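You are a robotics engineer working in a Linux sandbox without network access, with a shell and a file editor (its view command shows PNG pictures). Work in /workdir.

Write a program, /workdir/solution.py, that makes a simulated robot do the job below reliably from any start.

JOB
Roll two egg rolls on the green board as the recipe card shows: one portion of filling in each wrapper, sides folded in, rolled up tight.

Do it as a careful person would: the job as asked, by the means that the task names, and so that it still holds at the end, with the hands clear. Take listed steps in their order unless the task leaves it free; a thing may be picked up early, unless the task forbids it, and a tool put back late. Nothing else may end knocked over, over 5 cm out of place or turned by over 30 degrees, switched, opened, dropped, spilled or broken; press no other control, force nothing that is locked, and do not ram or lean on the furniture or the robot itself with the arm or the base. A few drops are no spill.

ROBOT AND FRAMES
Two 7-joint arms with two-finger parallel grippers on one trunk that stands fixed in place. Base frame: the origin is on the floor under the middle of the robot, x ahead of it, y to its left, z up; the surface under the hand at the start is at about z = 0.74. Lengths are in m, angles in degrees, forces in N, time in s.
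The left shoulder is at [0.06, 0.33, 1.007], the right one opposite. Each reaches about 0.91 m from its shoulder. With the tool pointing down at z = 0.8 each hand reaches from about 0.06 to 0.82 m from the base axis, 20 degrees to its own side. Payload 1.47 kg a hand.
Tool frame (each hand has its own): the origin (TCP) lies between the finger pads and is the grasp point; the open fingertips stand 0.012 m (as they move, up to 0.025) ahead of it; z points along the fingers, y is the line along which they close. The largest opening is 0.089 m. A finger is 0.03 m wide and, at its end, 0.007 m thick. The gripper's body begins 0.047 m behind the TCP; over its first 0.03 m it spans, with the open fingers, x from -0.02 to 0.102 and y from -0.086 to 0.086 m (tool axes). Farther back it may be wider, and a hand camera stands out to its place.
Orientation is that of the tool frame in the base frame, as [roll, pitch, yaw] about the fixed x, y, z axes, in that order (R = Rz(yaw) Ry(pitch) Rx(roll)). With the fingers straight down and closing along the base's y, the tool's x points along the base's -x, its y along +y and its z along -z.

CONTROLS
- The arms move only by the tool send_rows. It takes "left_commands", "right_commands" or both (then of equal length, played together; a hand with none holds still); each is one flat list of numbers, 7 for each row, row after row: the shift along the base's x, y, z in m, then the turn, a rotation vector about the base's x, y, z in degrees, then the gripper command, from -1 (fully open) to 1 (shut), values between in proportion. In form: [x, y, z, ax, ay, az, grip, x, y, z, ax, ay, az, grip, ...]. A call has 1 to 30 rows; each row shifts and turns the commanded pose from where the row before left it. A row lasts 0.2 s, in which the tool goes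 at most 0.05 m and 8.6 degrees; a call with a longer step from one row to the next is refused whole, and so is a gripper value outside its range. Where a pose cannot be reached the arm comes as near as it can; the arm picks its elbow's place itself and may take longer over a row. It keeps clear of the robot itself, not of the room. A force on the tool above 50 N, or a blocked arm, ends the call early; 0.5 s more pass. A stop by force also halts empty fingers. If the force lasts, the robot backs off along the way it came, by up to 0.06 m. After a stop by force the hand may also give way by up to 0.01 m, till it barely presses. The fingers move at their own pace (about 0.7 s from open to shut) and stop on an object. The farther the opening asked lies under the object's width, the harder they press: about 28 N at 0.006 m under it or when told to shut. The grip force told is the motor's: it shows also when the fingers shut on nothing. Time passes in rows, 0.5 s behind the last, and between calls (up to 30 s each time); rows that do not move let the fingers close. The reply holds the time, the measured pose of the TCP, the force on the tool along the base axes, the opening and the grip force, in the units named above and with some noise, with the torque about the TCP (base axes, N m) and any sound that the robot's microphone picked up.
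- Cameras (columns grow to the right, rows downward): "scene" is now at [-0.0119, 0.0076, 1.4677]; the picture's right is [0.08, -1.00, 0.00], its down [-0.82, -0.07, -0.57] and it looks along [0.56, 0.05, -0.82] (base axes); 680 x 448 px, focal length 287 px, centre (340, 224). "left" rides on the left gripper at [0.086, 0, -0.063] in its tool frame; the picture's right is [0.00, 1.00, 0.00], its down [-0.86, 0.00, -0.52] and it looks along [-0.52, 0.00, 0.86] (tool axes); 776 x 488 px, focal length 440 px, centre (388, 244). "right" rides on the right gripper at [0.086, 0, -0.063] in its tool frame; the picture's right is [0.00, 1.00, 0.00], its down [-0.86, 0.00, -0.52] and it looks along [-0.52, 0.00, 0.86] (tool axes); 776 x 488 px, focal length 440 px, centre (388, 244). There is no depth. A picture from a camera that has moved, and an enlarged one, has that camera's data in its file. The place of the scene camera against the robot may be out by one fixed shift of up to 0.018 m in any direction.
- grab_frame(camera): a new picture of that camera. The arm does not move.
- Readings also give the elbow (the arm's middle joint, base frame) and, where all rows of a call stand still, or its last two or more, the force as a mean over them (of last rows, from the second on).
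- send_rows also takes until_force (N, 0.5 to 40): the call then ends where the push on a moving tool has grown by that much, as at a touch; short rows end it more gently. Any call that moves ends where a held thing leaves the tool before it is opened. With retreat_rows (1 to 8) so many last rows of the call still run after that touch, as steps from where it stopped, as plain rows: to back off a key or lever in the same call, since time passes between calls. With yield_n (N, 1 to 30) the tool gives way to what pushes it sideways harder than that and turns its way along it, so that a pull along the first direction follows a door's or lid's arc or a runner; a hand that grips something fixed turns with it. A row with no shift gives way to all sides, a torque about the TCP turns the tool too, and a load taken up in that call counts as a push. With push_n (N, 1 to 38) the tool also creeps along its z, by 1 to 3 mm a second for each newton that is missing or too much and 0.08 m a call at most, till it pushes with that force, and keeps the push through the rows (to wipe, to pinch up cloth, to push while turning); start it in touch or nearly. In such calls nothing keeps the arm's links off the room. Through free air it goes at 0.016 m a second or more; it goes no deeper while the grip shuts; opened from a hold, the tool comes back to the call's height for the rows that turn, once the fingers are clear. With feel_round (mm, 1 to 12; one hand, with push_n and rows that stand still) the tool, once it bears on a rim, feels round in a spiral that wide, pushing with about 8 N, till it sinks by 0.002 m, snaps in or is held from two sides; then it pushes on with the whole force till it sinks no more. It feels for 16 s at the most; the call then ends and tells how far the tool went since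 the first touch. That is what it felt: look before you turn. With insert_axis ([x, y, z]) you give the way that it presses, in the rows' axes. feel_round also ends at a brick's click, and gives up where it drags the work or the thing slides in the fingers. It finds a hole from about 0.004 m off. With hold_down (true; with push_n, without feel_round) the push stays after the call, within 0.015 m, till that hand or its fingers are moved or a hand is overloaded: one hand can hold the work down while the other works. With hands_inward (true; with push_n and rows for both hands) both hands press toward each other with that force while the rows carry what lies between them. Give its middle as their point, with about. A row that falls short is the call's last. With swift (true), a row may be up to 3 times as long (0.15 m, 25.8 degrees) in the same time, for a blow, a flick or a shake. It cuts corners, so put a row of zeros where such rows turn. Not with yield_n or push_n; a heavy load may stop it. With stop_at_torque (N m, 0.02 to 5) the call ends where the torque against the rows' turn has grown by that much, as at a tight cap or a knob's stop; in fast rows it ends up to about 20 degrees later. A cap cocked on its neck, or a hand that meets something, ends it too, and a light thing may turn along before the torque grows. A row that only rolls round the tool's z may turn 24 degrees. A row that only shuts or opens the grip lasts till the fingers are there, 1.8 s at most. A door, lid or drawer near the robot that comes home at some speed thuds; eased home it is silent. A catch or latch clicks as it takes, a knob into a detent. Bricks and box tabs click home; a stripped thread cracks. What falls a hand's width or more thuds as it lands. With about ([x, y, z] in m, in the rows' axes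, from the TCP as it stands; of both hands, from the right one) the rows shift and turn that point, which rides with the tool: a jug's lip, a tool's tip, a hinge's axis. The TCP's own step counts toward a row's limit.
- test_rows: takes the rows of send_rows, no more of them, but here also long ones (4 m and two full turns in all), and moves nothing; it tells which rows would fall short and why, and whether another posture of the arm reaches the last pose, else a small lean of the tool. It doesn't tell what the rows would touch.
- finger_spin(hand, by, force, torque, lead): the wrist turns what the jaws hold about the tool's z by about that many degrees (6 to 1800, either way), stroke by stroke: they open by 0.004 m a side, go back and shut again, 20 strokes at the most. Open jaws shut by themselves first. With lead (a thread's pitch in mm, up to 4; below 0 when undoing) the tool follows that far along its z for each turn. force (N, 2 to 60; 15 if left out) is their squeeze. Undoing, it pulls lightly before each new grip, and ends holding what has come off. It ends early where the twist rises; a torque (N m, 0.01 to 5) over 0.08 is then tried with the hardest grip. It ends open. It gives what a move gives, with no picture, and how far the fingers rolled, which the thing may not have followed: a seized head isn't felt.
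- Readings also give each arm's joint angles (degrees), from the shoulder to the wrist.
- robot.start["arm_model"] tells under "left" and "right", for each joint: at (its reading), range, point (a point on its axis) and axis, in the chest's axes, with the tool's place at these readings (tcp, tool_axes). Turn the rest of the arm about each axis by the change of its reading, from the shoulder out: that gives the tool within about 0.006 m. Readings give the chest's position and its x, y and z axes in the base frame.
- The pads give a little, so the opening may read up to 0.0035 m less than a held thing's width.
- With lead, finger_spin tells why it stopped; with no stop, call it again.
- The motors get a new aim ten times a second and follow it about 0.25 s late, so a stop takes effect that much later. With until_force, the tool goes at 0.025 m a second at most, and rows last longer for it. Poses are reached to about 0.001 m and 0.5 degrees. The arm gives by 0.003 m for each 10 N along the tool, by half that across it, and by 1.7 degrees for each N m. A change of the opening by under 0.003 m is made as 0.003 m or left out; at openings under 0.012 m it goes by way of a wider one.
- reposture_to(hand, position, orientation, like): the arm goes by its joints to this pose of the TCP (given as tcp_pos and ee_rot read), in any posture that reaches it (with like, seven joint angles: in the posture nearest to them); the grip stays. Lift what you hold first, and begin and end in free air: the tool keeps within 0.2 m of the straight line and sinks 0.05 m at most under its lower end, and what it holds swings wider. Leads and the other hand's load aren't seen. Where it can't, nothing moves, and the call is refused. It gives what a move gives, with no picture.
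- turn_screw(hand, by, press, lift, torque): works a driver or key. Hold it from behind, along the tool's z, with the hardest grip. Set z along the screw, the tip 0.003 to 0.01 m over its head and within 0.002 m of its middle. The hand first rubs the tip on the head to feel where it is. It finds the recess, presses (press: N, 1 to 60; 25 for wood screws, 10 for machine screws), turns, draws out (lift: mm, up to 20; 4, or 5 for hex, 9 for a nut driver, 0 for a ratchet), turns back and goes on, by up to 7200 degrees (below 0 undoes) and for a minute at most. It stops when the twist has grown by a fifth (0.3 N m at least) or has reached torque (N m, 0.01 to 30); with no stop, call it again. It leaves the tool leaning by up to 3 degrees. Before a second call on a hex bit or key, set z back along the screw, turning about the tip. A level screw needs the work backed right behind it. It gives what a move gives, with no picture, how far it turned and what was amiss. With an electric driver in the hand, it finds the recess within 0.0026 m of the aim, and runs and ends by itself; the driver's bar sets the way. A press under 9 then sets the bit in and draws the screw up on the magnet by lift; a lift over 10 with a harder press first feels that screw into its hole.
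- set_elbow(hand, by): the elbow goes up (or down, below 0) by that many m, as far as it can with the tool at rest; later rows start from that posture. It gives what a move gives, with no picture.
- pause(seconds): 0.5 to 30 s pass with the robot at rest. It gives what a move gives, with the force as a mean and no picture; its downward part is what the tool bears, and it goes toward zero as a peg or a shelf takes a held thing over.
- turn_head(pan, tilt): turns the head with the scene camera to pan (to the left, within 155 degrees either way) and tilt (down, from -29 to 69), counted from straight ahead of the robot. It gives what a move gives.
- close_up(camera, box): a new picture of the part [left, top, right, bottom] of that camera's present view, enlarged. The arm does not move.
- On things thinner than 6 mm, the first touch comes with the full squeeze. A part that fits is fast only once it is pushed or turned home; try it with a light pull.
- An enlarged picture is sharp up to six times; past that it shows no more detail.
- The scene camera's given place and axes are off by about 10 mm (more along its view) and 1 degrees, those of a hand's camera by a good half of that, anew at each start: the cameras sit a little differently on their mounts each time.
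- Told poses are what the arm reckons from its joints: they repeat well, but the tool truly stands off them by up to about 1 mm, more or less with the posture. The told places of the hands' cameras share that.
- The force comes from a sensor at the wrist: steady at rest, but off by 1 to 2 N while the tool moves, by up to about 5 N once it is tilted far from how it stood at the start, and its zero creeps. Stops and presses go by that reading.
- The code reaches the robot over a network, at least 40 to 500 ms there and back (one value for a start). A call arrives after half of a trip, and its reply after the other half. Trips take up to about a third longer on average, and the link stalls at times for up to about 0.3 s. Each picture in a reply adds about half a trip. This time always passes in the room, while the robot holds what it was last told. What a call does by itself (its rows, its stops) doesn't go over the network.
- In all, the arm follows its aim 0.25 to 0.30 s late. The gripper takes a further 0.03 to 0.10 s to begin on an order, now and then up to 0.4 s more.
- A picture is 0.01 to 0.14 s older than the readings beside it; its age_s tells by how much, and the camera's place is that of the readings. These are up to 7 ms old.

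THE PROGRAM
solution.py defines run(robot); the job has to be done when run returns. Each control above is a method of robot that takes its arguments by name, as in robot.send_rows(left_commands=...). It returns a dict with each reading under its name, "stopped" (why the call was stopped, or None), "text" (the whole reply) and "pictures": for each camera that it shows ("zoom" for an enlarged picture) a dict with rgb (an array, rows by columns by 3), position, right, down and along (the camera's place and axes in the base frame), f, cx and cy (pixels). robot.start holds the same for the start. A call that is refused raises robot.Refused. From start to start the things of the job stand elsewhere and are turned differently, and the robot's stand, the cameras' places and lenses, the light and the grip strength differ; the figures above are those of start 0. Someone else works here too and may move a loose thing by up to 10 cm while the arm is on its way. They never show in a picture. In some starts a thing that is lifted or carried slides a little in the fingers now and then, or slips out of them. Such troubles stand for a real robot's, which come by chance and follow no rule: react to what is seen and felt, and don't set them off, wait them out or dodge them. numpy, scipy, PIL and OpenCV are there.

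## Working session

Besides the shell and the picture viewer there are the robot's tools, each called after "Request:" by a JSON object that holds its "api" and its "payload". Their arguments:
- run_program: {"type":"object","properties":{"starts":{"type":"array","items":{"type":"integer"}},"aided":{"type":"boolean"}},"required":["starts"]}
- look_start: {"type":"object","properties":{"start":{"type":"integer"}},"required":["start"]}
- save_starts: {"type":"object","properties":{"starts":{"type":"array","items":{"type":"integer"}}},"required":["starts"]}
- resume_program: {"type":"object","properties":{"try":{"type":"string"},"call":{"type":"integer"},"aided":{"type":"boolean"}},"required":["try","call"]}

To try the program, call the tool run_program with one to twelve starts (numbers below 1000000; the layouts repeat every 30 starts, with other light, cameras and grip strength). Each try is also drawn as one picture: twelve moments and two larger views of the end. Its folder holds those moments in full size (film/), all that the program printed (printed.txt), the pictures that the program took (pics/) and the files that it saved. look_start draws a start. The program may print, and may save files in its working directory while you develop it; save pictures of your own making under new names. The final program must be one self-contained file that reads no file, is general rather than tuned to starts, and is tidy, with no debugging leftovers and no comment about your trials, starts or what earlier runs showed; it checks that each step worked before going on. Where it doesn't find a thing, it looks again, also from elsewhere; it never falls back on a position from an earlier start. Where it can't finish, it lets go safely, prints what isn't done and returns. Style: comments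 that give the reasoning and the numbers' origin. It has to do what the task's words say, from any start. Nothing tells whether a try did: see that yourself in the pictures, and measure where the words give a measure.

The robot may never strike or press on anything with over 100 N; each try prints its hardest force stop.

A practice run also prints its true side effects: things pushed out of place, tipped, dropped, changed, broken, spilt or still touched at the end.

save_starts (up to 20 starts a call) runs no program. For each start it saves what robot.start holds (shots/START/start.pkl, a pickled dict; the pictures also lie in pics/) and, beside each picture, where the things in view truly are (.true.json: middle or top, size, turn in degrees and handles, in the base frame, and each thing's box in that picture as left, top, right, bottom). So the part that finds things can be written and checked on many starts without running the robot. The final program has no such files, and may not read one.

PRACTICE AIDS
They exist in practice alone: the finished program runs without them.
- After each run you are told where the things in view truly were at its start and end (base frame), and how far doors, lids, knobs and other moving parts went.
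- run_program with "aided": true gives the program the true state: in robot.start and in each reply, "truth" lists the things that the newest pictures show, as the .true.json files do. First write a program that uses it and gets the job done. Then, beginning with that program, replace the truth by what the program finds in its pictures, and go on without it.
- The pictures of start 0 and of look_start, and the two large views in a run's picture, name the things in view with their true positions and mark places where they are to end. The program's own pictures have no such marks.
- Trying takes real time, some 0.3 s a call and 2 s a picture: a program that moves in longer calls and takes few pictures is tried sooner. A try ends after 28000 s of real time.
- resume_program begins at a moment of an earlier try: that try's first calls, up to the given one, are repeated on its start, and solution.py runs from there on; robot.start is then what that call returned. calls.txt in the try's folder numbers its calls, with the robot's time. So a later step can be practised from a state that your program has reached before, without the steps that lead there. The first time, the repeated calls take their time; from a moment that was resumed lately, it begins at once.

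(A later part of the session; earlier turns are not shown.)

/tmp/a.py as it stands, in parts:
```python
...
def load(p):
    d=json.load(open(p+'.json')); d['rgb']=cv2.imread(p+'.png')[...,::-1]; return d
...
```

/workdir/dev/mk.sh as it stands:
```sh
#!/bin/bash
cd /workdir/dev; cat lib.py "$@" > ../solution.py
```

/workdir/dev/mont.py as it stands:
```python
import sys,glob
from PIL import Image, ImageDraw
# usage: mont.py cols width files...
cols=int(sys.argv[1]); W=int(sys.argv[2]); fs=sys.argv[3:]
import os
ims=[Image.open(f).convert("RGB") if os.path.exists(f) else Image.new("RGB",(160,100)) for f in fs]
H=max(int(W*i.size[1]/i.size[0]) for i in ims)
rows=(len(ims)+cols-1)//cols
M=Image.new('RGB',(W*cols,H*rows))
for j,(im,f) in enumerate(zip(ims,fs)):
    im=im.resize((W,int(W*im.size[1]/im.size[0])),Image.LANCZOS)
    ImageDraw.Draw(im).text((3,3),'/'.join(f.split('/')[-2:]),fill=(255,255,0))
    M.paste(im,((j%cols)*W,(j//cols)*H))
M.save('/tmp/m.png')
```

```bash
cd /workdir; sed -n 1,328p dev/steps.py | grep -nE '^def |"""' | cut -c1-220; for r in 012_start7 013_start7 014_start7 015_start7 016_start7 017_start7; do echo "== $r"; sed -n '/^def run/,$p' runs/$r/solution.py | tail -22 | grep -vE "^\s*(log|b\.tell|save)" | cut -c1-200 | tail -13; done
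```

```text
1:def pinch(b,h,edge,n,R0,din,tilt=2,push=4,dout=0.012,view=None):
16:def side(b,h,ctr,u,v,yaw,s,tag,din=0.022,ua=-0.01,vend=0.02,lean=25):
30:def crease(b,h,ctr,u,v,yaw,us,w=0.07,F=5):
37:def front(b,h,ctr,u,v,yaw,uf,din=0.022,lean=30,endu=0.028,endz=0.016,top=0.045,tilt=5,release=True):
55:def stroke(b,h,ctr,u,v,yaw,ur,d=0.088,F=3,w=0.035,back=0.023,mid=None):
65:def tuck(b,h,ctr,u,v,yaw,ur,w0=0.075,w1=0.040,lean=30):
85:def prep(b,uf,ua=0.035,creases=(0.085,0.06),vend=0.02):
99:def where(b,ctr,u,ur):
102:def stroke2(b,h,ctr,u,v,yaw,ur,name,d=0.088,F=3,w=0.06,back=0.015,parts=3):
113:def foot_pose(ctr,u,v,yaw,sg,a,vv,z,psi,rho,w):
117:def foot(b,h,sg,w): return b.pos(h)+b.R(h)@np.array([0,sg*(w/2+0.0035),tip_ahead(w)])
118:def walk(b,h,ctr,u,v,yaw,ur,F=5,w=0.06,half=0.013,rho0=15,strides=6,uend=0.2):
149:def meanF(b,h,tag,s=1.5):
151:def carry(b,h,ctr,u,v,yaw,uf,din=0.022,lean=10,endu=0.07,endz=0.016,top=0.04,tilt=4.5):
165:def letgo(b,h,u):
167:def stroke3(b,h,ctr,u,v,yaw,ur,name,F=5,w=0.055,r=0.02,a0=-15,a1=50,ztop=0.036,limit=1):
187:def clamp(b,h,ctr,u,v,yaw,ur,name,w0=0.06,w1=0.040,l0=0,l1=45,far=0.026,zc=0.021,ztip=0.010,push=0):
222:def squeeze(b,h,ctr,u,v,yaw,ur,name,w0=0.058,w1=0.034,far=0.026,ztip=0.010):
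230:def plank(b,h,ctr,u,v,yaw,ur,name,F=8,lam=12,psi=45,gap=0.006,r=0.018,a0=0,a1=60,ztop=0.036,limit=1,parts=4):
252:def far_edge(b,ctr,u):
255:def frame0(k=7,i=0):
257:def rail(b,h,ctr,u,v,yaw,ur,name,F=6,lam=-68,w=0.055,r=0.018,a0=5,a1=50,L=0.043,parts=5,ztop=0.036):
279:def topview(pic,ctr,u,v,z,ur=(-0.14,0.16),vr=(-0.1,0.1),res=0.001):
284:def packet(b,h,ctr,u,v,name,r=0.019):
302:def railR(v,yaw,lam): return Rv(v,lam)@Rz(yaw+180)@DOWN
303:def to_rail(b,h,ctr,u,v,yaw,ur,lam):
306:def rail2(b,h,ctr,u,v,yaw,ur,name,F=6,lam=-72,w=0.055,r=0.019,d0=0.002,adv=0.06,parts=3,ztop=0.042):
316:def roll_up(b,h,ctr,u,v,yaw,ur,names='ghijk',first=None,lam=-72,w=0.055,F=6,amax=0.062):
== 012_start7
    ur=uf+0.02
    side_view(b,ctr+u*(ur+0.01)+Z*0.02,'f3'); b.tell()
    def where(ur):
        f=filling(b,ctr)
        return (np.array(f['centre'])-ctr)@u if f else ur
    ur=where(ur)
    if dotuck:
        tuck(b,h,ctr,u,v,yaw,ur)
        side_view(b,ctr+u*(ur+0.01)+Z*0.02,'k2'); b.tell(); ur=where(ur+0.008)
    for i in range(2):
        stroke(b,h,ctr,u,v,yaw,ur,mid='g%d'%i); ur+=0.04
        side_view(b,ctr+u*(ur-0.01)+Z*0.02,'g%dc'%i); b.tell(); ur=where(ur)
    b.mv(h,{'p':ctr+Z*0.14+u*ur}); save(b.snap(h),'t')
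== 013_start7
def run(robot):
    b=Bot(robot); k=variant(robot)
    df,F,w={0:(.030,4,.06),1:(.030,7,.06),2:(.042,4,.06),3:(.042,7,.06),4:(.020,5,.06),5:(.030,5,.035),6:(.05,0,0),7:(.030,10,.07)}[k]
    uf=df-0.1075
    ctr,u,v,yaw,h=prep(b,uf,ua=0.05,creases=(0.15,0.1,0.05))
    uf=where(b,ctr,u,uf)
    if F:
        stroke2(b,h,ctr,u,v,yaw,uf,'g',F=F,w=w)
    else:
        front(b,h,ctr,u,v,yaw,uf,lean=10,din=0.022,tilt=4.5,endu=0.075,endz=0.012,top=0.038,release=False); b.tell()
        b.mv(h,[{'w':0.012,'n':2},{'p':b.pos(h)+Z*0.05+u*0.01,'n':8}],tag='open')
        side_view(b,ctr+u*(uf+0.03)+Z*0.02,'f3'); b.tell()
    b.mv(h,{'p':ctr+Z*0.14+u*(uf+0.03),'R':Rz(yaw)@DOWN}); save(b.snap(h),'t'); b.tell()
== 014_start7
def run(robot):
    b=Bot(robot); k=variant(robot)
    df,F,w,half,n={0:(.020,5,.06,.013,2),1:(.020,5,.06,.013,3),2:(.020,5,.06,.013,7),3:(.020,8,.05,.011,8),4:(.024,7,.06,.013,4),5:(.017,7,.045,.010,9)}[k]
    uf=df-0.1075
    ctr,u,v,yaw,h=prep(b,uf,ua=0.05,creases=(0.17,0.11,0.05))
    uf=where(b,ctr,u,uf)
    ur=walk(b,h,ctr,u,v,yaw,uf,F=F,w=w,half=half,strides=n,uend=0.10,rho0=18)
    b.mv(h,{'p':ctr+Z*0.14+u*ur,'R':Rz(yaw)@DOWN}); save(b.snap(h),'t'); b.tell()
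== 015_start7
    ctr,u,v,yaw,h=prep(b,uf,ua=0.035,creases=(0.085-uf,0.06,-0.097-uf) if cre else (0.085-uf,0.06),vend=vend)
    uf=where(b,ctr,u,uf); P=ctr+u*(uf+0.045)+Z*0.02
    carry(b,h,ctr,u,v,yaw,uf,din=0.026 if cre else 0.022,endu=endu,endz=endz,tilt=4.5 if cre else 3,top=0.04 if df<0.08 else 0.05)
    side_view(b,P,'f1'); b.tell(); meanF(b,h,'held'); save(b.snap(h),'h1')
    if hold:
        b.mv(h,{'n':6},push_n=12,tag='press'); robot.pause(seconds=hold); b.n+=1; meanF(b,h,'held')
    b.mv(h,{'w':0.036,'p':b.pos(h)+u*0.016,'n':5,'ramp':1},tag='open')
    side_view(b,P,'f2'); b.tell(); meanF(b,h,'opened'); save(b.snap(h),'h2')
    b.mv(h,{'p':b.pos(h)+Z*0.015,'n':6},tag='up')
    side_view(b,P,'f3'); b.tell(); meanF(b,h,'up')
    b.mv(h,{'p':b.pos(h)+Z*0.05,'n':16},tag='up')
    side_view(b,P,'f4'); b.tell(); meanF(b,h,'up')
    b.mv(h,{'p':ctr+Z*0.14+u*(uf+0.03),'R':Rz(yaw)@DOWN}); save(b.snap(h),'t'); b.tell()
== 016_start7
    b=Bot(robot); k=variant(robot)
    df,vend,ua,mode={0:(.069,.02,.035,'s5'),1:(.069,.02,.035,'s10'),2:(.069,.02,.035,'c'),3:(.069,.02,.035,'cp'),4:(.046,.012,.02,'s5'),5:(.046,.02,.035,'s10'),6:(.05,.012,.0,'cp'),7:(.060,.012,.02,'c
    uf=df-0.1075; cre=df>0.055
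    ctr,u,v,yaw,h=prep(b,uf,ua=ua,creases=(0.085-uf,0.06,-0.097-uf) if cre else (0.085-uf,0.07),vend=vend)
    uf=where(b,ctr,u,uf); P=ctr+u*(uf+0.045)+Z*0.02
    carry(b,h,ctr,u,v,yaw,uf,din=0.026 if cre else 0.022,endu=0.092 if cre else 0.088,endz=0.010 if cre else 0.016,tilt=4.5 if cre else 3,top=0.04)
    side_view(b,P,'f1'); b.tell()
    letgo(b,h,u); side_view(b,P,'f2'); b.tell(); ur=where(b,ctr,u,uf+0.055)
    if mode[0]=='c': ur=clamp(b,h,ctr,u,v,yaw,ur,'g',push=5 if mode=='cp' else 0)
    else: ur=stroke3(b,h,ctr,u,v,yaw,ur,'g',F=int(mode[1:]))
    b.mv(h,{'p':ctr+Z*0.14+u*ur,'R':Rz(yaw)@DOWN}); save(b.snap(h),'t'); b.tell()
    ur=stroke3(b,h,ctr,u,v,yaw,ur,'h',F=7,ztop=0.04,limit=max(0.02,0.115-ur))
    b.mv(h,{'p':ctr+Z*0.14+u*ur,'R':Rz(yaw)@DOWN}); save(b.snap(h),'t2'); b.tell()
== 017_start7
    df,lam,psi,F,pre={0:(.053,12,45,8,0),1:(.053,12,45,8,1),2:(.053,0,45,8,1),3:(.053,20,35,5,0),4:(.060,12,45,8,1),5:(.060,20,35,10,0),6:(.069,12,45,8,1),7:(.050,12,35,8,0),8:(.056,12,60,8,0)}[k]
    uf=df-0.1075; cre=df>0.058
    ctr,u,v,yaw,h=prep(b,uf,ua=0.04,creases=(0.085-uf,0.06,-0.097-uf) if cre else (0.085-uf,0.07),vend=0.016)
    uf=where(b,ctr,u,uf); P=ctr+u*(uf+0.045)+Z*0.02
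    carry(b,h,ctr,u,v,yaw,uf,din=0.026 if cre else 0.022,endu=0.092 if cre else 0.088,endz=0.010 if cre else 0.016,tilt=4.5 if cre else 3,top=0.04)
    side_view(b,P,'f1'); b.tell()
    letgo(b,h,u); side_view(b,P,'f2'); b.tell(); ur=where(b,ctr,u,uf+0.055)
    if ur<uf+0.035: return
    if pre: ur=squeeze(b,h,ctr,u,v,yaw,ur,'q')
    ur=plank(b,h,ctr,u,v,yaw,ur,'g',F=F,lam=lam,psi=psi)
    b.mv(h,{'p':ctr+Z*0.14+u*ur,'R':Rz(yaw)@DOWN}); save(b.snap(h),'t'); b.tell()
    ur=plank(b,h,ctr,u,v,yaw,ur,'h',F=F,lam=lam,psi=psi,ztop=0.04,limit=max(0.02,far_edge(b,ctr,u)+0.003-ur))
    b.mv(h,{'p':ctr+Z*0.14+u*ur,'R':Rz(yaw)@DOWN}); save(b.snap(h),'t2'); b.tell()
```

```bash
cd /workdir; cat dev/kin.py; python3 - <<'EOF'
import pickle,numpy as np
st=pickle.load(open('/workdir/shots/0/start.pkl','rb'))
m=st['arm_model']['left']
for k,v in m.items(): print(k, np.round(np.array(v,float),3).tolist())
EOF
ls runs/032_start6/film; grep -n "^J" runs/026_start3/log.txt | head -5;  grep -c "" runs/02[5678]*/log.txt
```

```text
import numpy as np,pickle
from scipy.spatial.transform import Rotation as Rot
from scipy.optimize import least_squares
S=pickle.load(open('/workdir/shots/7/start.pkl','rb')); AM=S['arm_model']; CH=np.array([0,0,1.007])
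def fk(h,q):
    m=AM[h]; R=np.eye(3); t=np.zeros(3); P=[]
    for i in range(7):
        p=np.array(m['point'][i]); a=np.array(m['axis'][i]); a=a/np.linalg.norm(a)
        P.append(R@p+t+CH)
        Ri=Rot.from_rotvec(a*np.radians(q[i]-m['at'][i])).as_matrix()
        t=t+R@(p-Ri@p); R=R@Ri
    return np.array(P),R@np.array(m['tcp'])+t+CH,R@np.array(m['tool_axes']).T
def ik(h,p,R,q0,q2=None):
    lo,hi=np.array(AM[h]['range']).T
    def f(q):
        P,t,Rt=fk(h,q); r=list((t-p)*100)+list(Rot.from_matrix(Rt@R.T).as_rotvec()*20)
        return r+list((q-q0)*1e-4)
    s=least_squares(f,np.clip(q0,lo+1,hi-1),bounds=(lo,hi)); return s.x,np.linalg.norm(s.fun[:6])
at [104.64, -29.96, -75.38, 115.65, -30.03, 74.81, -139.98]
range [[-175.0, 175.0], [-116.0, 118.0], [-175.0, 175.0], [-3.0, 181.0], [-175.0, 175.0], [-95.0, 178.0], [-175.0, 175.0]]
point [[0.06, 0.33, 0.0], [0.06, 0.33, 0.0], [0.097, 0.472, 0.254], [0.143, 0.448, 0.26], [0.435, 0.254, 0.236], [0.435, 0.254, 0.236], [0.493, 0.205, 0.139]]
axis [[0.0, 0.0, -1.0], [0.968, -0.253, 0.0], [-0.126, -0.483, -0.866], [0.456, 0.747, -0.483], [-0.74, 0.62, 0.261], [0.643, 0.766, -0.0], [-0.0, 0.001, 1.0]]
slides [0.0, 0.0, 0.0, 0.0, 0.0, 0.0, 0.0]
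tcp [0.493, 0.205, -0.011]
tool_axes [[-1.0, -0.001, -0.0], [-0.001, 1.0, -0.001], [0.0, -0.001, -1.0]]
00_0s.png
01_17s.png
02_44s.png
03_66s.png
04_86s.png
05_114s.png
06_142s.png
07_181s.png
08_226s.png
09_282s.png
10_351s.png
11_429s.png
5:J left 0.45 0.0 0 [86.8, 38.6, -62.5, 101.1, 37.9, 64.4, 11.1]
7:J left 0.45 0.0 -45 [131.0, 48.3, -75.4, 140.6, 45.1, 6.1, 26.3]
9:J left 0.45 0.0 -72 [137.0, 77.8, -80.8, 146.8, -20.3, -9.0, 108.6]
11:J left 0.45 0.0 -82 [106.4, 26.7, -44.5, 138.7, -106.4, 57.5, 165.6]
13:J left 0.5800000000000001 0.0 -82 [88.2, 39.6, -45.7, 120.6, -118.2, 44.0, 170.1]
runs/025_start7/log.txt:33
runs/026_start3/log.txt:148
runs/027_start3/log.txt:594
runs/028_start3/log.txt:816
```

View /workdir/runs/032_start10/film.png

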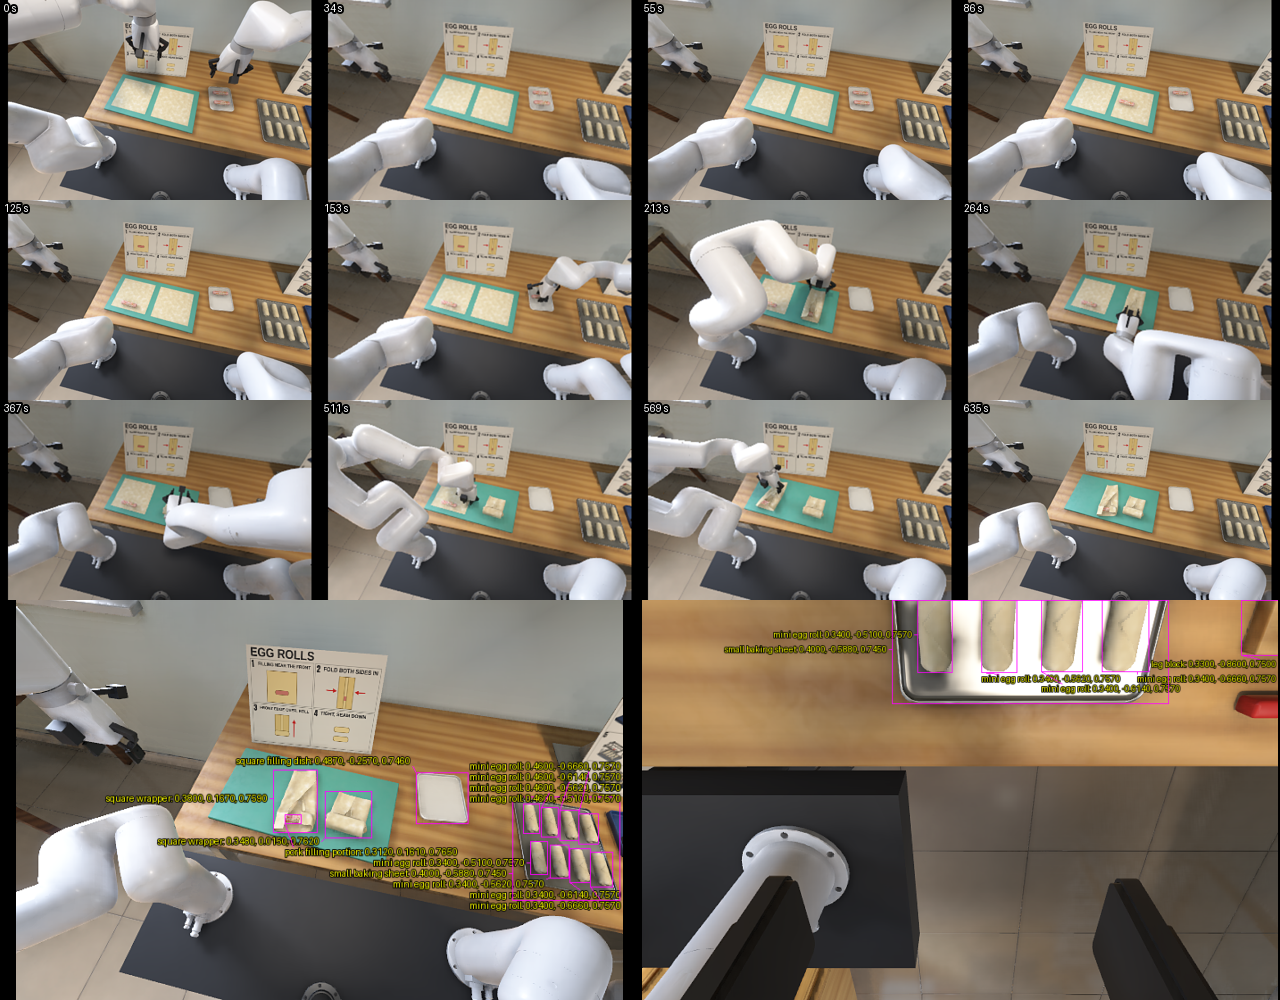

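```bash
cd /workdir/runs; python3 ../dev/mont.py 6 266 032_start{10,6,11,3,9,0}/L01.jpg 032_start{10,6,11,3,9,0}/L02.jpg 032_start{6,0,1,2,5,10}/R01.jpg; grep -E "^(edge|pinch|==)" 032_start10/log.txt 032_start6/log.txt | cut -d: -f2 | cut -c1-110
```

```text
== R left
edge #83 side=-1 edge=[-0.107 -0.107 -0.107 -0.107 -0.107 -0.107 -0.107 -0.107]
pinch #89 w 0.0027 g 24.6
edge #95 side=-1 edge=[-0.053 -0.054 -0.055 -0.055 -0.055 -0.055 -0.055 -0.055]
edge #95 side=1 edge=[0.105 0.105 0.104 0.104 0.104 0.104 0.104 0.105]
pinch #101 w 0.0027 g 25.8
edge #107 side=1 edge=[0.052 0.051 0.051 0.051 0.051 0.05  0.049 0.047]
== L left
edge #281 side=-1 edge=[-0.108 -0.107 -0.107 -0.107 -0.107 -0.107 -0.107 -0.107]
pinch #287 w 0.0032 g 4.4
edge #293 side=-1 edge=[-0.054 -0.055 -0.055 -0.055 -0.055 -0.055 -0.055 -0.054]
edge #293 side=1 edge=[0.134 0.134 0.134 0.104 0.104 0.104 0.104 0.104]
pinch #299 w 0.0027 g 25.8
edge #305 side=1 edge=[0.055 0.055 0.054 0.053 0.052 0.051 0.051 0.05 ]
== R left
edge #72 side=-1 edge=[-0.104 -0.105 -0.106 -0.107 -0.108 -0.109 -0.11  -0.111]
pinch #78 w 0.0027 g 20.7
edge #84 side=-1 edge=[-0.044 -0.048 -0.051 -0.054 -0.056 -0.058 -0.059 -0.061]
edge #84 side=1 edge=[0.109 0.108 0.107 0.106 0.105 0.104 0.103 0.102]
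pinch #90 w 0.0027 g 25.8
edge #96 side=1 edge=[0.055 0.054 0.052 0.051 0.05  0.049 0.047 0.045]
== L left
edge #135 side=-1 edge=[-0.107 -0.107 -0.107 -0.107 -0.107 -0.107 -0.107 -0.107]
pinch #141 w 0.0027 g 22.3
edge #147 side=-1 edge=[-0.051 -0.053 -0.054 -0.054 -0.055 -0.056 -0.056 -0.056]
edge #147 side=1 edge=[0.106 0.106 0.106 0.106 0.106 0.105 0.105 0.105]
pinch #153 w 0.0027 g 26.3
edge #159 side=1 edge=[0.057 0.055 0.054 0.054 0.052 0.05  0.048 0.047]
```

View /tmp/m.png

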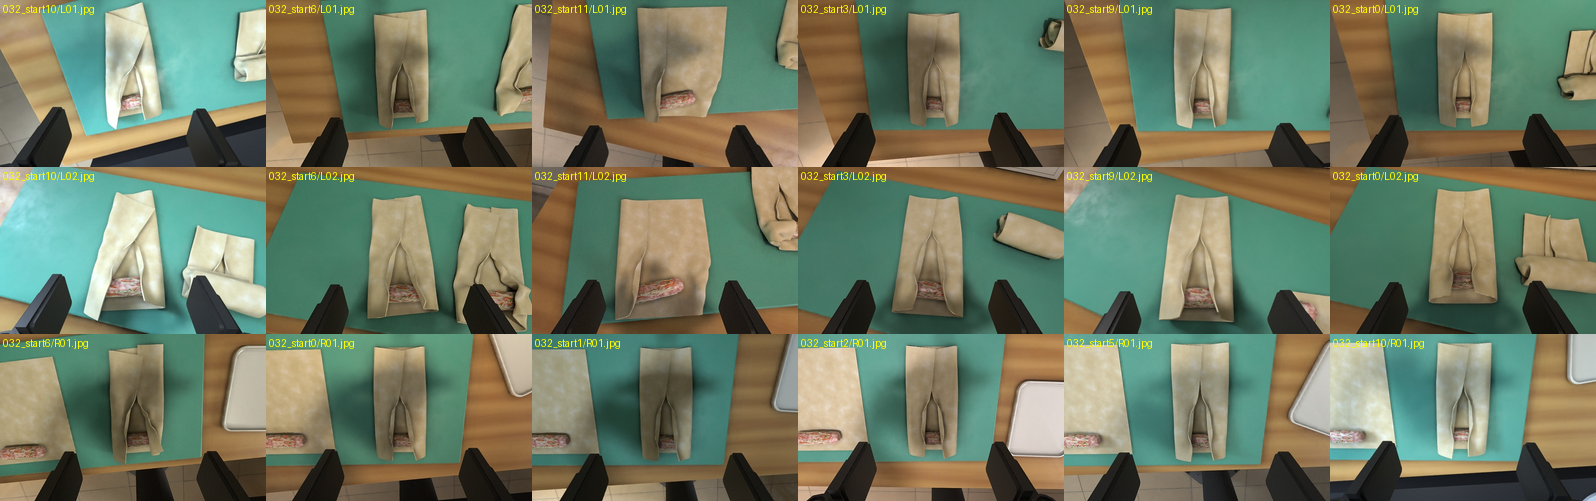

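```bash
cd /workdir/dev2; ls -la; wc -l main.py devlayer.py x_a.py; cat mk.sh
```

```text
total 72
drwxr-xr-x 2 agent agent  4096 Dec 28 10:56 .
drwxr-xr-x 8 agent agent  4096 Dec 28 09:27 ..
-rw-r--r-- 1 agent agent  1383 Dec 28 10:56 an.py
-rw-r--r-- 1 agent agent  4484 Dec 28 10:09 devlayer.py
-rw-r--r-- 1 agent agent 35665 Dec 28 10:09 main.py
-rwxr-xr-x 1 agent agent   189 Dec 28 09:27 mk.sh
-rw-r--r-- 1 agent agent  1112 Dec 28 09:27 t1.py
-rw-r--r-- 1 agent agent  1499 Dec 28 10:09 x_a.py
-rw-r--r-- 1 agent agent  1400 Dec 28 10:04 x_grip.py
  765 main.py
   72 devlayer.py
   26 x_a.py
  863 total
#!/bin/bash
cd /workdir/dev2; cat main.py devlayer.py "$@" > ../solution.py; python3 -m pyflakes main.py 2>/dev/null; python3 -c "import ast;ast.parse(open('/workdir/solution.py').read())"
```

```bash
cd /workdir/dev2; sed -n 1,420p main.py
```

```text
"""Roll two egg rolls on the green board."""
import cv2
import numpy as np
from scipy.optimize import least_squares
from scipy.spatial.transform import Rotation

UP = np.array([0.0, 0.0, 1.0])

TABLE_Z = 0.74
BOARD_HALF = np.array([0.14, 0.265])
BOARD_THICK = 0.012
SHEET = 0.215
SHEET_THICK = 0.002
SHEET_PITCH = 0.25
FILLING = np.array([0.095, 0.029, 0.023])
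FRONT_GAP = 0.035
ROLL_RADIUS = 0.018

WIDEST = 0.0888
FINGER_HALF = 0.015
CAMERA_IN_TOOL = np.array([0.086, 0.0, -0.063])
REACH = 0.68


class GiveUp(Exception):
    """A step failed and there is no safe way to go on with it."""


# ---------------------------------------------------------------- geometry

def attitude(angles):
    """Tool orientation for (yaw, pitch, roll); all zero is fingers down, camera ahead."""
    return Rotation.from_euler('ZYX', angles, degrees=True).as_matrix() @ np.diag([1.0, -1.0, -1.0])


def tip_ahead(opening):
    """How far the fingertips stand ahead of the TCP: they swing on links 0.055 m long."""
    sideways = 0.0355 - (WIDEST - opening) / 2
    return np.sqrt(0.055 ** 2 - sideways ** 2) - 0.030


def tcp_for(point, angles, opening, offset=0.0):
    """TCP that puts the middle of the fingertips (or a point offset along tool x) at point."""
    return point - attitude(angles) @ [offset, 0.0, tip_ahead(opening)]


def nearest_turn(angle, to, period):
    return to + (angle - to + period / 2) % period - period / 2


class Frame:
    """A place and a heading: u runs the way of rolling, v to its left."""

    def __init__(self, origin, yaw):
        self.origin, self.yaw = np.array(origin, float), float(yaw)
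        self.u = np.array([np.cos(np.radians(yaw)), np.sin(np.radians(yaw)), 0.0])
        self.v = np.cross(UP, self.u)

    def at(self, u=0.0, v=0.0, z=0.0):
        return self.origin + np.multiply.outer(u, self.u) + np.multiply.outer(v, self.v) + z * UP

    def local(self, points):
        return (points - self.origin) @ np.stack([self.u, self.v], 1)

    def moved(self, u=0.0, v=0.0, turn=0.0, z=0.0):
        return Frame(self.at(u, v, z), self.yaw + turn)


# ---------------------------------------------------------------- seeing

class View:
    """A picture with its camera; mount is the camera's shift and turn off its told pose."""

    def __init__(self, picture, mount=np.zeros(6)):
        self.picture = picture
        told = np.array([picture['right'], picture['down'], picture['along']]).T
        self.eye = np.array(picture['position']) + told @ mount[:3]
        self.axes = told @ Rotation.from_rotvec(mount[3:]).as_matrix()
        self.focal, self.centre = picture['f'], np.array([picture['cx'], picture['cy']]) - 0.5

    def pixels(self, points):
        local = (points - self.eye) @ self.axes
        return self.centre + self.focal * local[..., :2] / np.maximum(local[..., 2:], 1e-3)

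    def ground(self, pixels, z):
        rays = np.c_[(pixels - self.centre) / self.focal, np.ones(len(pixels))] @ self.axes.T
        return self.eye + rays * (z - self.eye[2]) / rays[:, 2:]


class Plan:
    """A view redrawn from above on the level of a frame, in cells of 1 mm."""

    def __init__(self, view, frame, half):
        self.view, self.frame, self.half = view, frame, np.array(half)
        u, v = np.meshgrid(*[np.arange(-h, h, 0.001) for h in half], indexing='ij')
        pixels = view.pixels(frame.at(u, v)).astype(np.float32)
        rgb = cv2.remap(np.array(view.picture['rgb'], np.float32), pixels, None, cv2.INTER_LINEAR)
        red, green, blue = np.log(cv2.GaussianBlur(rgb, (0, 0), 0.8) + 4).transpose(2, 0, 1)
        # Colour ratios hold in light and shade. ln(R/G) is -0.5 on the board, 0.1 on a wrapper.
        self.board = (red - green < -0.2) & (green > blue)
        # The fingers are nearly black, as is all outside the picture.
        self.lit = green > np.log(48)
        # Pink: red over green, less the yellowness that wrapper and wood have too.
        self.pink = red - green - 0.6 * (green - blue)

    def metres(self, cells):
        return np.asarray(cells) * 0.001 - self.half

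    def rectangle(self, mask):
        """Frame (u along the short side, heading ahead) and sides of the least box round mask."""
        corners = self.metres(cv2.boxPoints(cv2.minAreaRect(np.argwhere(mask).astype(np.float32))))
        sides = sorted([corners[1] - corners[0], corners[2] - corners[1]], key=np.linalg.norm)
        turn = nearest_turn(np.degrees(np.arctan2(sides[0][1], sides[0][0])), 0, 180)
        return self.frame.moved(*corners.mean(0), turn), np.linalg.norm(sides, axis=1)

    def dough(self):
        """Mask of the piece of wrapper, flat or folded, that lies nearest the plan's middle."""
        inside = cv2.fillConvexPoly(np.zeros(self.board.shape, np.uint8), hull(self.board), 1) > 0
        pieces = blobs(morph(inside & self.lit & ~self.board, cv2.MORPH_OPEN, 5), 3000)
        middle = self.half * 1000
        return min(pieces, key=lambda m: np.linalg.norm(np.argwhere(m).mean(0) - middle), default=None)

    def pink_mask(self):
        """Cells that are pinker than what lies around them (a filling: by 0.1 to 0.3)."""
        smooth = cv2.GaussianBlur(np.where(self.lit, np.maximum(self.pink, -0.05), 0), (0, 0), 1.5)
        levels = np.clip((smooth + 0.1) * 500, 0, 255).astype(np.uint8)
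        excess = (levels.astype(float) - cv2.medianBlur(levels, 91)) / 500
        return morph((excess > 0.07) & self.lit, cv2.MORPH_CLOSE, 11), excess

    def fillings(self):
        """Frames of all fillings in view, v along their length."""
        mask, excess = self.pink_mask()
        found = []
        for blob in blobs(morph(mask, cv2.MORPH_OPEN, 5), 1000):
            frame, (width, length) = self.rectangle(blob)
            if 0.018 < width < 0.045 and 0.075 < length < 0.115 and np.percentile(excess[blob], 85) > 0.12:
                found.append(frame)
        return found


def morph(mask, operation, size):
    disc = cv2.getStructuringElement(cv2.MORPH_ELLIPSE, (size, size))
    return cv2.morphologyEx(mask.astype(np.uint8), operation, disc) > 0


def blobs(mask, least):
    """The connected parts of mask that have at least so many cells, largest first."""
    _, labels, stats, _ = cv2.connectedComponentsWithStats(mask.astype(np.uint8))
    areas = stats[1:, cv2.CC_STAT_AREA]
    return [labels == i + 1 for i in np.argsort(-areas) if areas[i] >= least]


def hull(mask):
    parts = blobs(mask, 400)
    cells = np.argwhere(np.any(parts, axis=0))[:, ::-1] if parts else np.zeros((1, 2))
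    return cv2.convexHull(cells.astype(np.int32))


def sheet_outline(view, guess):
    """First fit of a flat wrapper near guess, and the pixels where it borders on the board."""
    plan = Plan(view, guess.moved(z=SHEET_THICK / 2), (0.2, 0.2))
    sheet = plan.dough()
    if sheet is None or not 0.8 < sheet.sum() * 1e-6 / SHEET ** 2 < 1.15:
        return None
    frame, _ = plan.rectangle(sheet)
    border = (sheet & morph(plan.board, cv2.MORPH_DILATE, 3)) | (plan.board & morph(sheet, cv2.MORPH_DILATE, 3))
    pixels = view.pixels(plan.frame.at(*plan.metres(np.argwhere(border)[::4]).T))
    return Frame(frame.at(z=-SHEET_THICK / 2), nearest_turn(frame.yaw, guess.yaw, 90)), pixels


def fit_square(pictures, outlines, start, mount, free_mount):
    """Fit the wrapper's square to its outline in some pictures, and the camera's mount if free.

    Returns the frame, the mount and the typical miss in m.
    """
    spread = np.array([0.005] * 3 + [0.01] * 3)   # a hand camera sits off by 5 mm and 0.5 degrees

    def unpack(x):
        return start.moved(x[0], x[1], 100 * x[2]), x[3:] if free_mount else mount

    def misses(x):
        frame, camera = unpack(x)
        points = [View(picture, camera).ground(pixels, frame.origin[2] + SHEET_THICK / 2)
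                  for picture, pixels in zip(pictures, outlines)]
        off = np.abs(frame.local(np.vstack(points))).max(1) - SHEET / 2
        return np.r_[off, 0.001 * camera / spread]

    fit = least_squares(misses, np.zeros(9 if free_mount else 3), loss='soft_l1', f_scale=0.001, x_scale=0.01)
    return (*unpack(fit.x), np.percentile(np.abs(fit.fun), 75))


def slope(x, y):
    """Median slope over all pairs, which ears and notches in an outline do not sway."""
    i, j = np.triu_indices(len(x), 1)
    return np.median((y[j] - y[i]) / (x[j] - x[i]))


class Packet:
    """A folded or part-rolled wrapper as seen from above.

    frame: at the middle of its near end, heading along it. length: from there to the far edge.
    sides: v of its right and left outline beside the filling.
    """

    def __init__(self, view, guess, length):
        self.frame = None
        for _ in range(3):
            # The outline that counts is that of the roll, at about the filling's middle height.
            plan = Plan(view, guess.moved(u=length / 2, z=0.015), (0.2, 0.16))
            mask = plan.dough()
            if mask is None:
                return
            u, v = plan.metres(np.argwhere(mask)).T
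            near = np.percentile(u, 0.5)
            head = v[u < near + 0.05]
            middle = (head.min() + head.max()) / 2
            columns = np.flatnonzero(np.abs(plan.metres(np.c_[np.zeros(mask.shape[1]), np.arange(mask.shape[1])])[:, 1] - middle) < 0.035)[::2]
            columns = columns[mask[:, columns].any(0)]
            if len(columns) < 20:
                return
            first = mask[:, columns].argmax(0)
            last = len(mask) - 1 - mask[::-1, columns].argmax(0)
            rows = np.arange(int(np.median(first)) + 10, int(np.median(last)) - 10, 2)
            turn = -slope(columns, first)
            if len(rows) > 80:
                centres = np.array([np.flatnonzero(mask[row]).mean() for row in rows])
                turn = slope(rows, centres)
            near, far = plan.metres(np.c_[[np.median(first), np.median(last)], [0, 0]])[:, 0]
            # The far edge lies on the board, so it is sighted down to that level.
            edge = view.ground(view.pixels(plan.frame.at(far, middle))[None], guess.origin[2] + 0.004)[0]
            guess = plan.frame.moved(near, middle, np.degrees(np.arctan(turn)), z=-0.015)
            length = guess.local(edge)[0]
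        self.frame, self.length = guess, length
        self.width = head.max() - head.min()
        self.tail_off = np.mean(v[u > far - 0.02]) - middle
        pink, _ = plan.pink_mask()
        spots = blobs(pink & mask, 100)
        self.pink = self.frame.local(plan.frame.at(*plan.metres(np.argwhere(spots[0])).T)) if spots else None


# ---------------------------------------------------------------- moving

class Hand:
    """One arm with its camera."""

    def __init__(self, robot, side):
        self.robot, self.side, self.reading = robot, side, robot.start
        self.sign = 1 if side == 'left' else -1
        self.shoulder = np.array(robot.start['chest position']) + robot.start['arm_model'][side]['point'][0]
        # The last joint is at mid range at yaw 0, which the left hand nears from below and the
        # right from above.
        self.angles = np.array([nearest_turn(self.read('ee_rot')[2], -180 * self.sign, 360), 0.0, 0.0])
        self.opening = WIDEST
        self.mount = None
        self.parked = self.flat = False

    def read(self, name):
        return np.array(self.reading[f'{self.side}_{name}'])

    @property
    def pos(self):
        return self.read('tcp_pos')

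    @property
    def rot(self):
        return Rotation.from_euler('xyz', self.read('ee_rot'), degrees=True).as_matrix()

    @property
    def tip(self):
        return self.pos + self.rot[:, 2] * tip_ahead(self.read('width'))

    def reaches(self, point):
        return 0.2 < np.linalg.norm((point - self.shoulder)[:2]) < REACH

    def send(self, steps, **options):
        """Play steps (shift, turn, opening); returns why they were stopped, or None."""
        self.parked = False
        rows = [[*shift, *turn, np.clip(1 - 2 * opening / WIDEST, -1, 1)] for shift, turn, opening in steps]
        self.opening = steps[-1][2]
        for first in range(0, len(rows), 30):
            commands = np.ravel(rows[first:first + 30]).tolist()
            self.reading = self.robot.send_rows(**{f'{self.side}_commands': commands}, **options)
            if self.reading['stopped']:
                return self.reading['stopped']
        return None

    def steps_through(self, poses, start=None):
        """Steps through poses (TCP, angles, opening), from start or else the present pose."""
        steps = []
        pos, rot = (self.pos, self.rot) if start is None else (start[0], attitude(start[1]))
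        for target, angles, opening in poses:
            turn = Rotation.from_matrix(attitude(angles) @ rot.T).as_rotvec(degrees=True)
            steps.append((target - pos, turn, opening))
            pos, rot = target, attitude(angles)
        return steps

    def move(self, target=None, angles=None, opening=None, step=0.035, rows=1, ramp=False, holding=False):
        """Go straight to a pose. With holding, returns False where the held thing gets lost."""
        target = self.pos if target is None else target
        angles = self.angles if angles is None else np.array(angles, float)
        opening = self.opening if opening is None else opening
        for _ in range(4):
            now = Rotation.from_matrix(self.rot @ attitude((0, 0, 0))).as_euler('ZYX', degrees=True)
            now[0] = nearest_turn(now[0], self.angles[0], 360)
            count = int(max(rows, np.ceil(np.linalg.norm(target - self.pos) / step),
                            np.ceil(np.linalg.norm(angles - now) / 7.5)))
            stopped = self.send(self.steps_through(
                [(self.pos + (target - self.pos) * t, now + (angles - now) * t,
                  self.opening + (opening - self.opening) * t if ramp else opening)
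                 for t in np.arange(1, count + 1) / count]))
            self.angles = (now + angles) / 2
            # Coming off something soft also reads as the loss of a held thing.
            if stopped and 'left the tool' not in stopped:
                raise GiveUp(f'the {self.side} arm met something: {stopped}')
            if stopped and holding:
                return False
            miss = Rotation.from_matrix(attitude(angles) @ self.rot.T).magnitude()
            if not stopped and np.linalg.norm(target - self.pos) < 0.004 and np.degrees(miss) < 3:
                self.angles = angles
                return True
        raise GiveUp(f'the {self.side} arm does not reach {np.round(target, 3)}')

    def touch(self, depth, force):
        """Sink by depth at the most, till the push grows by force; tells whether it did."""
        count = int(np.ceil(depth / 0.002))
        stopped = self.send([(-UP * depth / count, np.zeros(3), self.opening)] * count, until_force=force)
        return stopped is not None

    def press(self, force, shift=np.zeros(3), turn=0.0, rows=3, opening=None):
        """Shift and turn (about the vertical) in so many rows while pushing straight down."""
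        openings = np.linspace(self.opening, self.opening if opening is None else opening, rows + 1)[1:]
        self.push_through([(shift / rows, UP * turn / rows, width) for width in openings], force)
        self.angles = self.angles + [turn, 0, 0]

    def push_through(self, steps, force):
        while steps:
            stopped = self.send(steps[:30], push_n=float(force), insert_axis=[0, 0, -1])
            if stopped and 'left the tool' not in stopped:
                raise GiveUp(f'the {self.side} arm met something: {stopped}')
            steps = steps[int(stopped.split('row ')[1].split()[0]) if stopped else 30:]

    def rise(self, z):
        if self.pos[2] < z - 0.005:
            self.move(np.r_[self.pos[:2], z])

    def travel(self, target, angles, opening=WIDEST, safe_z=0.85):
        """Up, across and down, so that the fingers clear all that lies on the table."""
        flat = angles[1] < -45
        self.rise(safe_z)
        if flat != self.flat:
            # Laid flat right in front of the robot, the wrist folds upward and stays so;
            # laid flat farther out, it would hang down into the table.
            porch = np.array([0.36, 0.0, TABLE_Z + 0.17])
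            self.move(porch, (0, -72 if self.flat else 0, 0))
            self.move(porch, (0, -72 if flat else 0, 0))
            self.flat = flat
        self.move(np.r_[target[:2], max(target[2], safe_z)], angles, opening)
        if target[2] < safe_z:
            self.move(target, step=0.02)

    def park(self):
        if not self.parked:
            self.travel(np.array([0.27, 0.53 * self.sign, TABLE_Z + 0.28]), (0, 0, 0), safe_z=TABLE_Z + 0.17)
            self.parked = True

    def look(self, eye=None, angles=None):
        """A view from here, or with the camera at eye."""
        if eye is not None:
            self.travel(eye - attitude(angles) @ CAMERA_IN_TOOL, angles)
        picture = self.robot.grab_frame(camera=self.side)['pictures'][self.side]
        return View(picture, np.zeros(6) if self.mount is None else self.mount)


# ---------------------------------------------------------------- the job

class Cook:
    def __init__(self, robot):
        self.robot = robot
        self.hands = [Hand(robot, 'left'), Hand(robot, 'right')]
        self.board = None
        self.sheets = []
        self.z = TABLE_Z + BOARD_THICK
        self.felt = False

    def use(self, hand):
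        for other in self.hands:
            if other is not hand:
                other.park()
        return hand

    def hand_for(self, frame):
        """The hand whose shoulder lies best beside the lane: 0.33 m to its side, 0.48 m at most."""
        return min(self.hands, key=lambda hand: (self.beside(hand, frame) > 0.48,
                                                 abs(self.beside(hand, frame) - 0.33)))

    def nearest_hand(self, frame):
        return min(self.hands, key=lambda hand: np.linalg.norm(frame.origin - hand.shoulder))

    @staticmethod
    def beside(hand, frame):
        return hand.sign * frame.local(hand.shoulder)[1]

    def overviews(self):
        """Plans of the table from the head, first as it stands, then turned other ways."""
        for hand in self.hands:
            hand.park()
        for aim in (None, (0, 55), (25, 50), (-25, 50)):
            if aim:
                self.robot.turn_head(pan=aim[0], tilt=aim[1])
            view = View(self.robot.grab_frame(camera='scene')['pictures']['scene'])
            yield Plan(view, Frame([0.52, 0.05, self.z], 0), (0.42, 0.65))

    def find_board(self):
        for plan in self.overviews():
            for green in blobs(plan.board, 20000)[:1]:
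                board, size = plan.rectangle(green)
                inside = cv2.fillConvexPoly(np.zeros(green.shape, np.uint8), hull(green), 1) > 0
                sheets = blobs(morph(inside & ~green, cv2.MORPH_OPEN, 15), 30000)
                if np.abs(size - 2 * BOARD_HALF).max() < 0.04 and len(sheets) == 2:
                    frames = [plan.rectangle(sheet)[0] for sheet in sheets]
```

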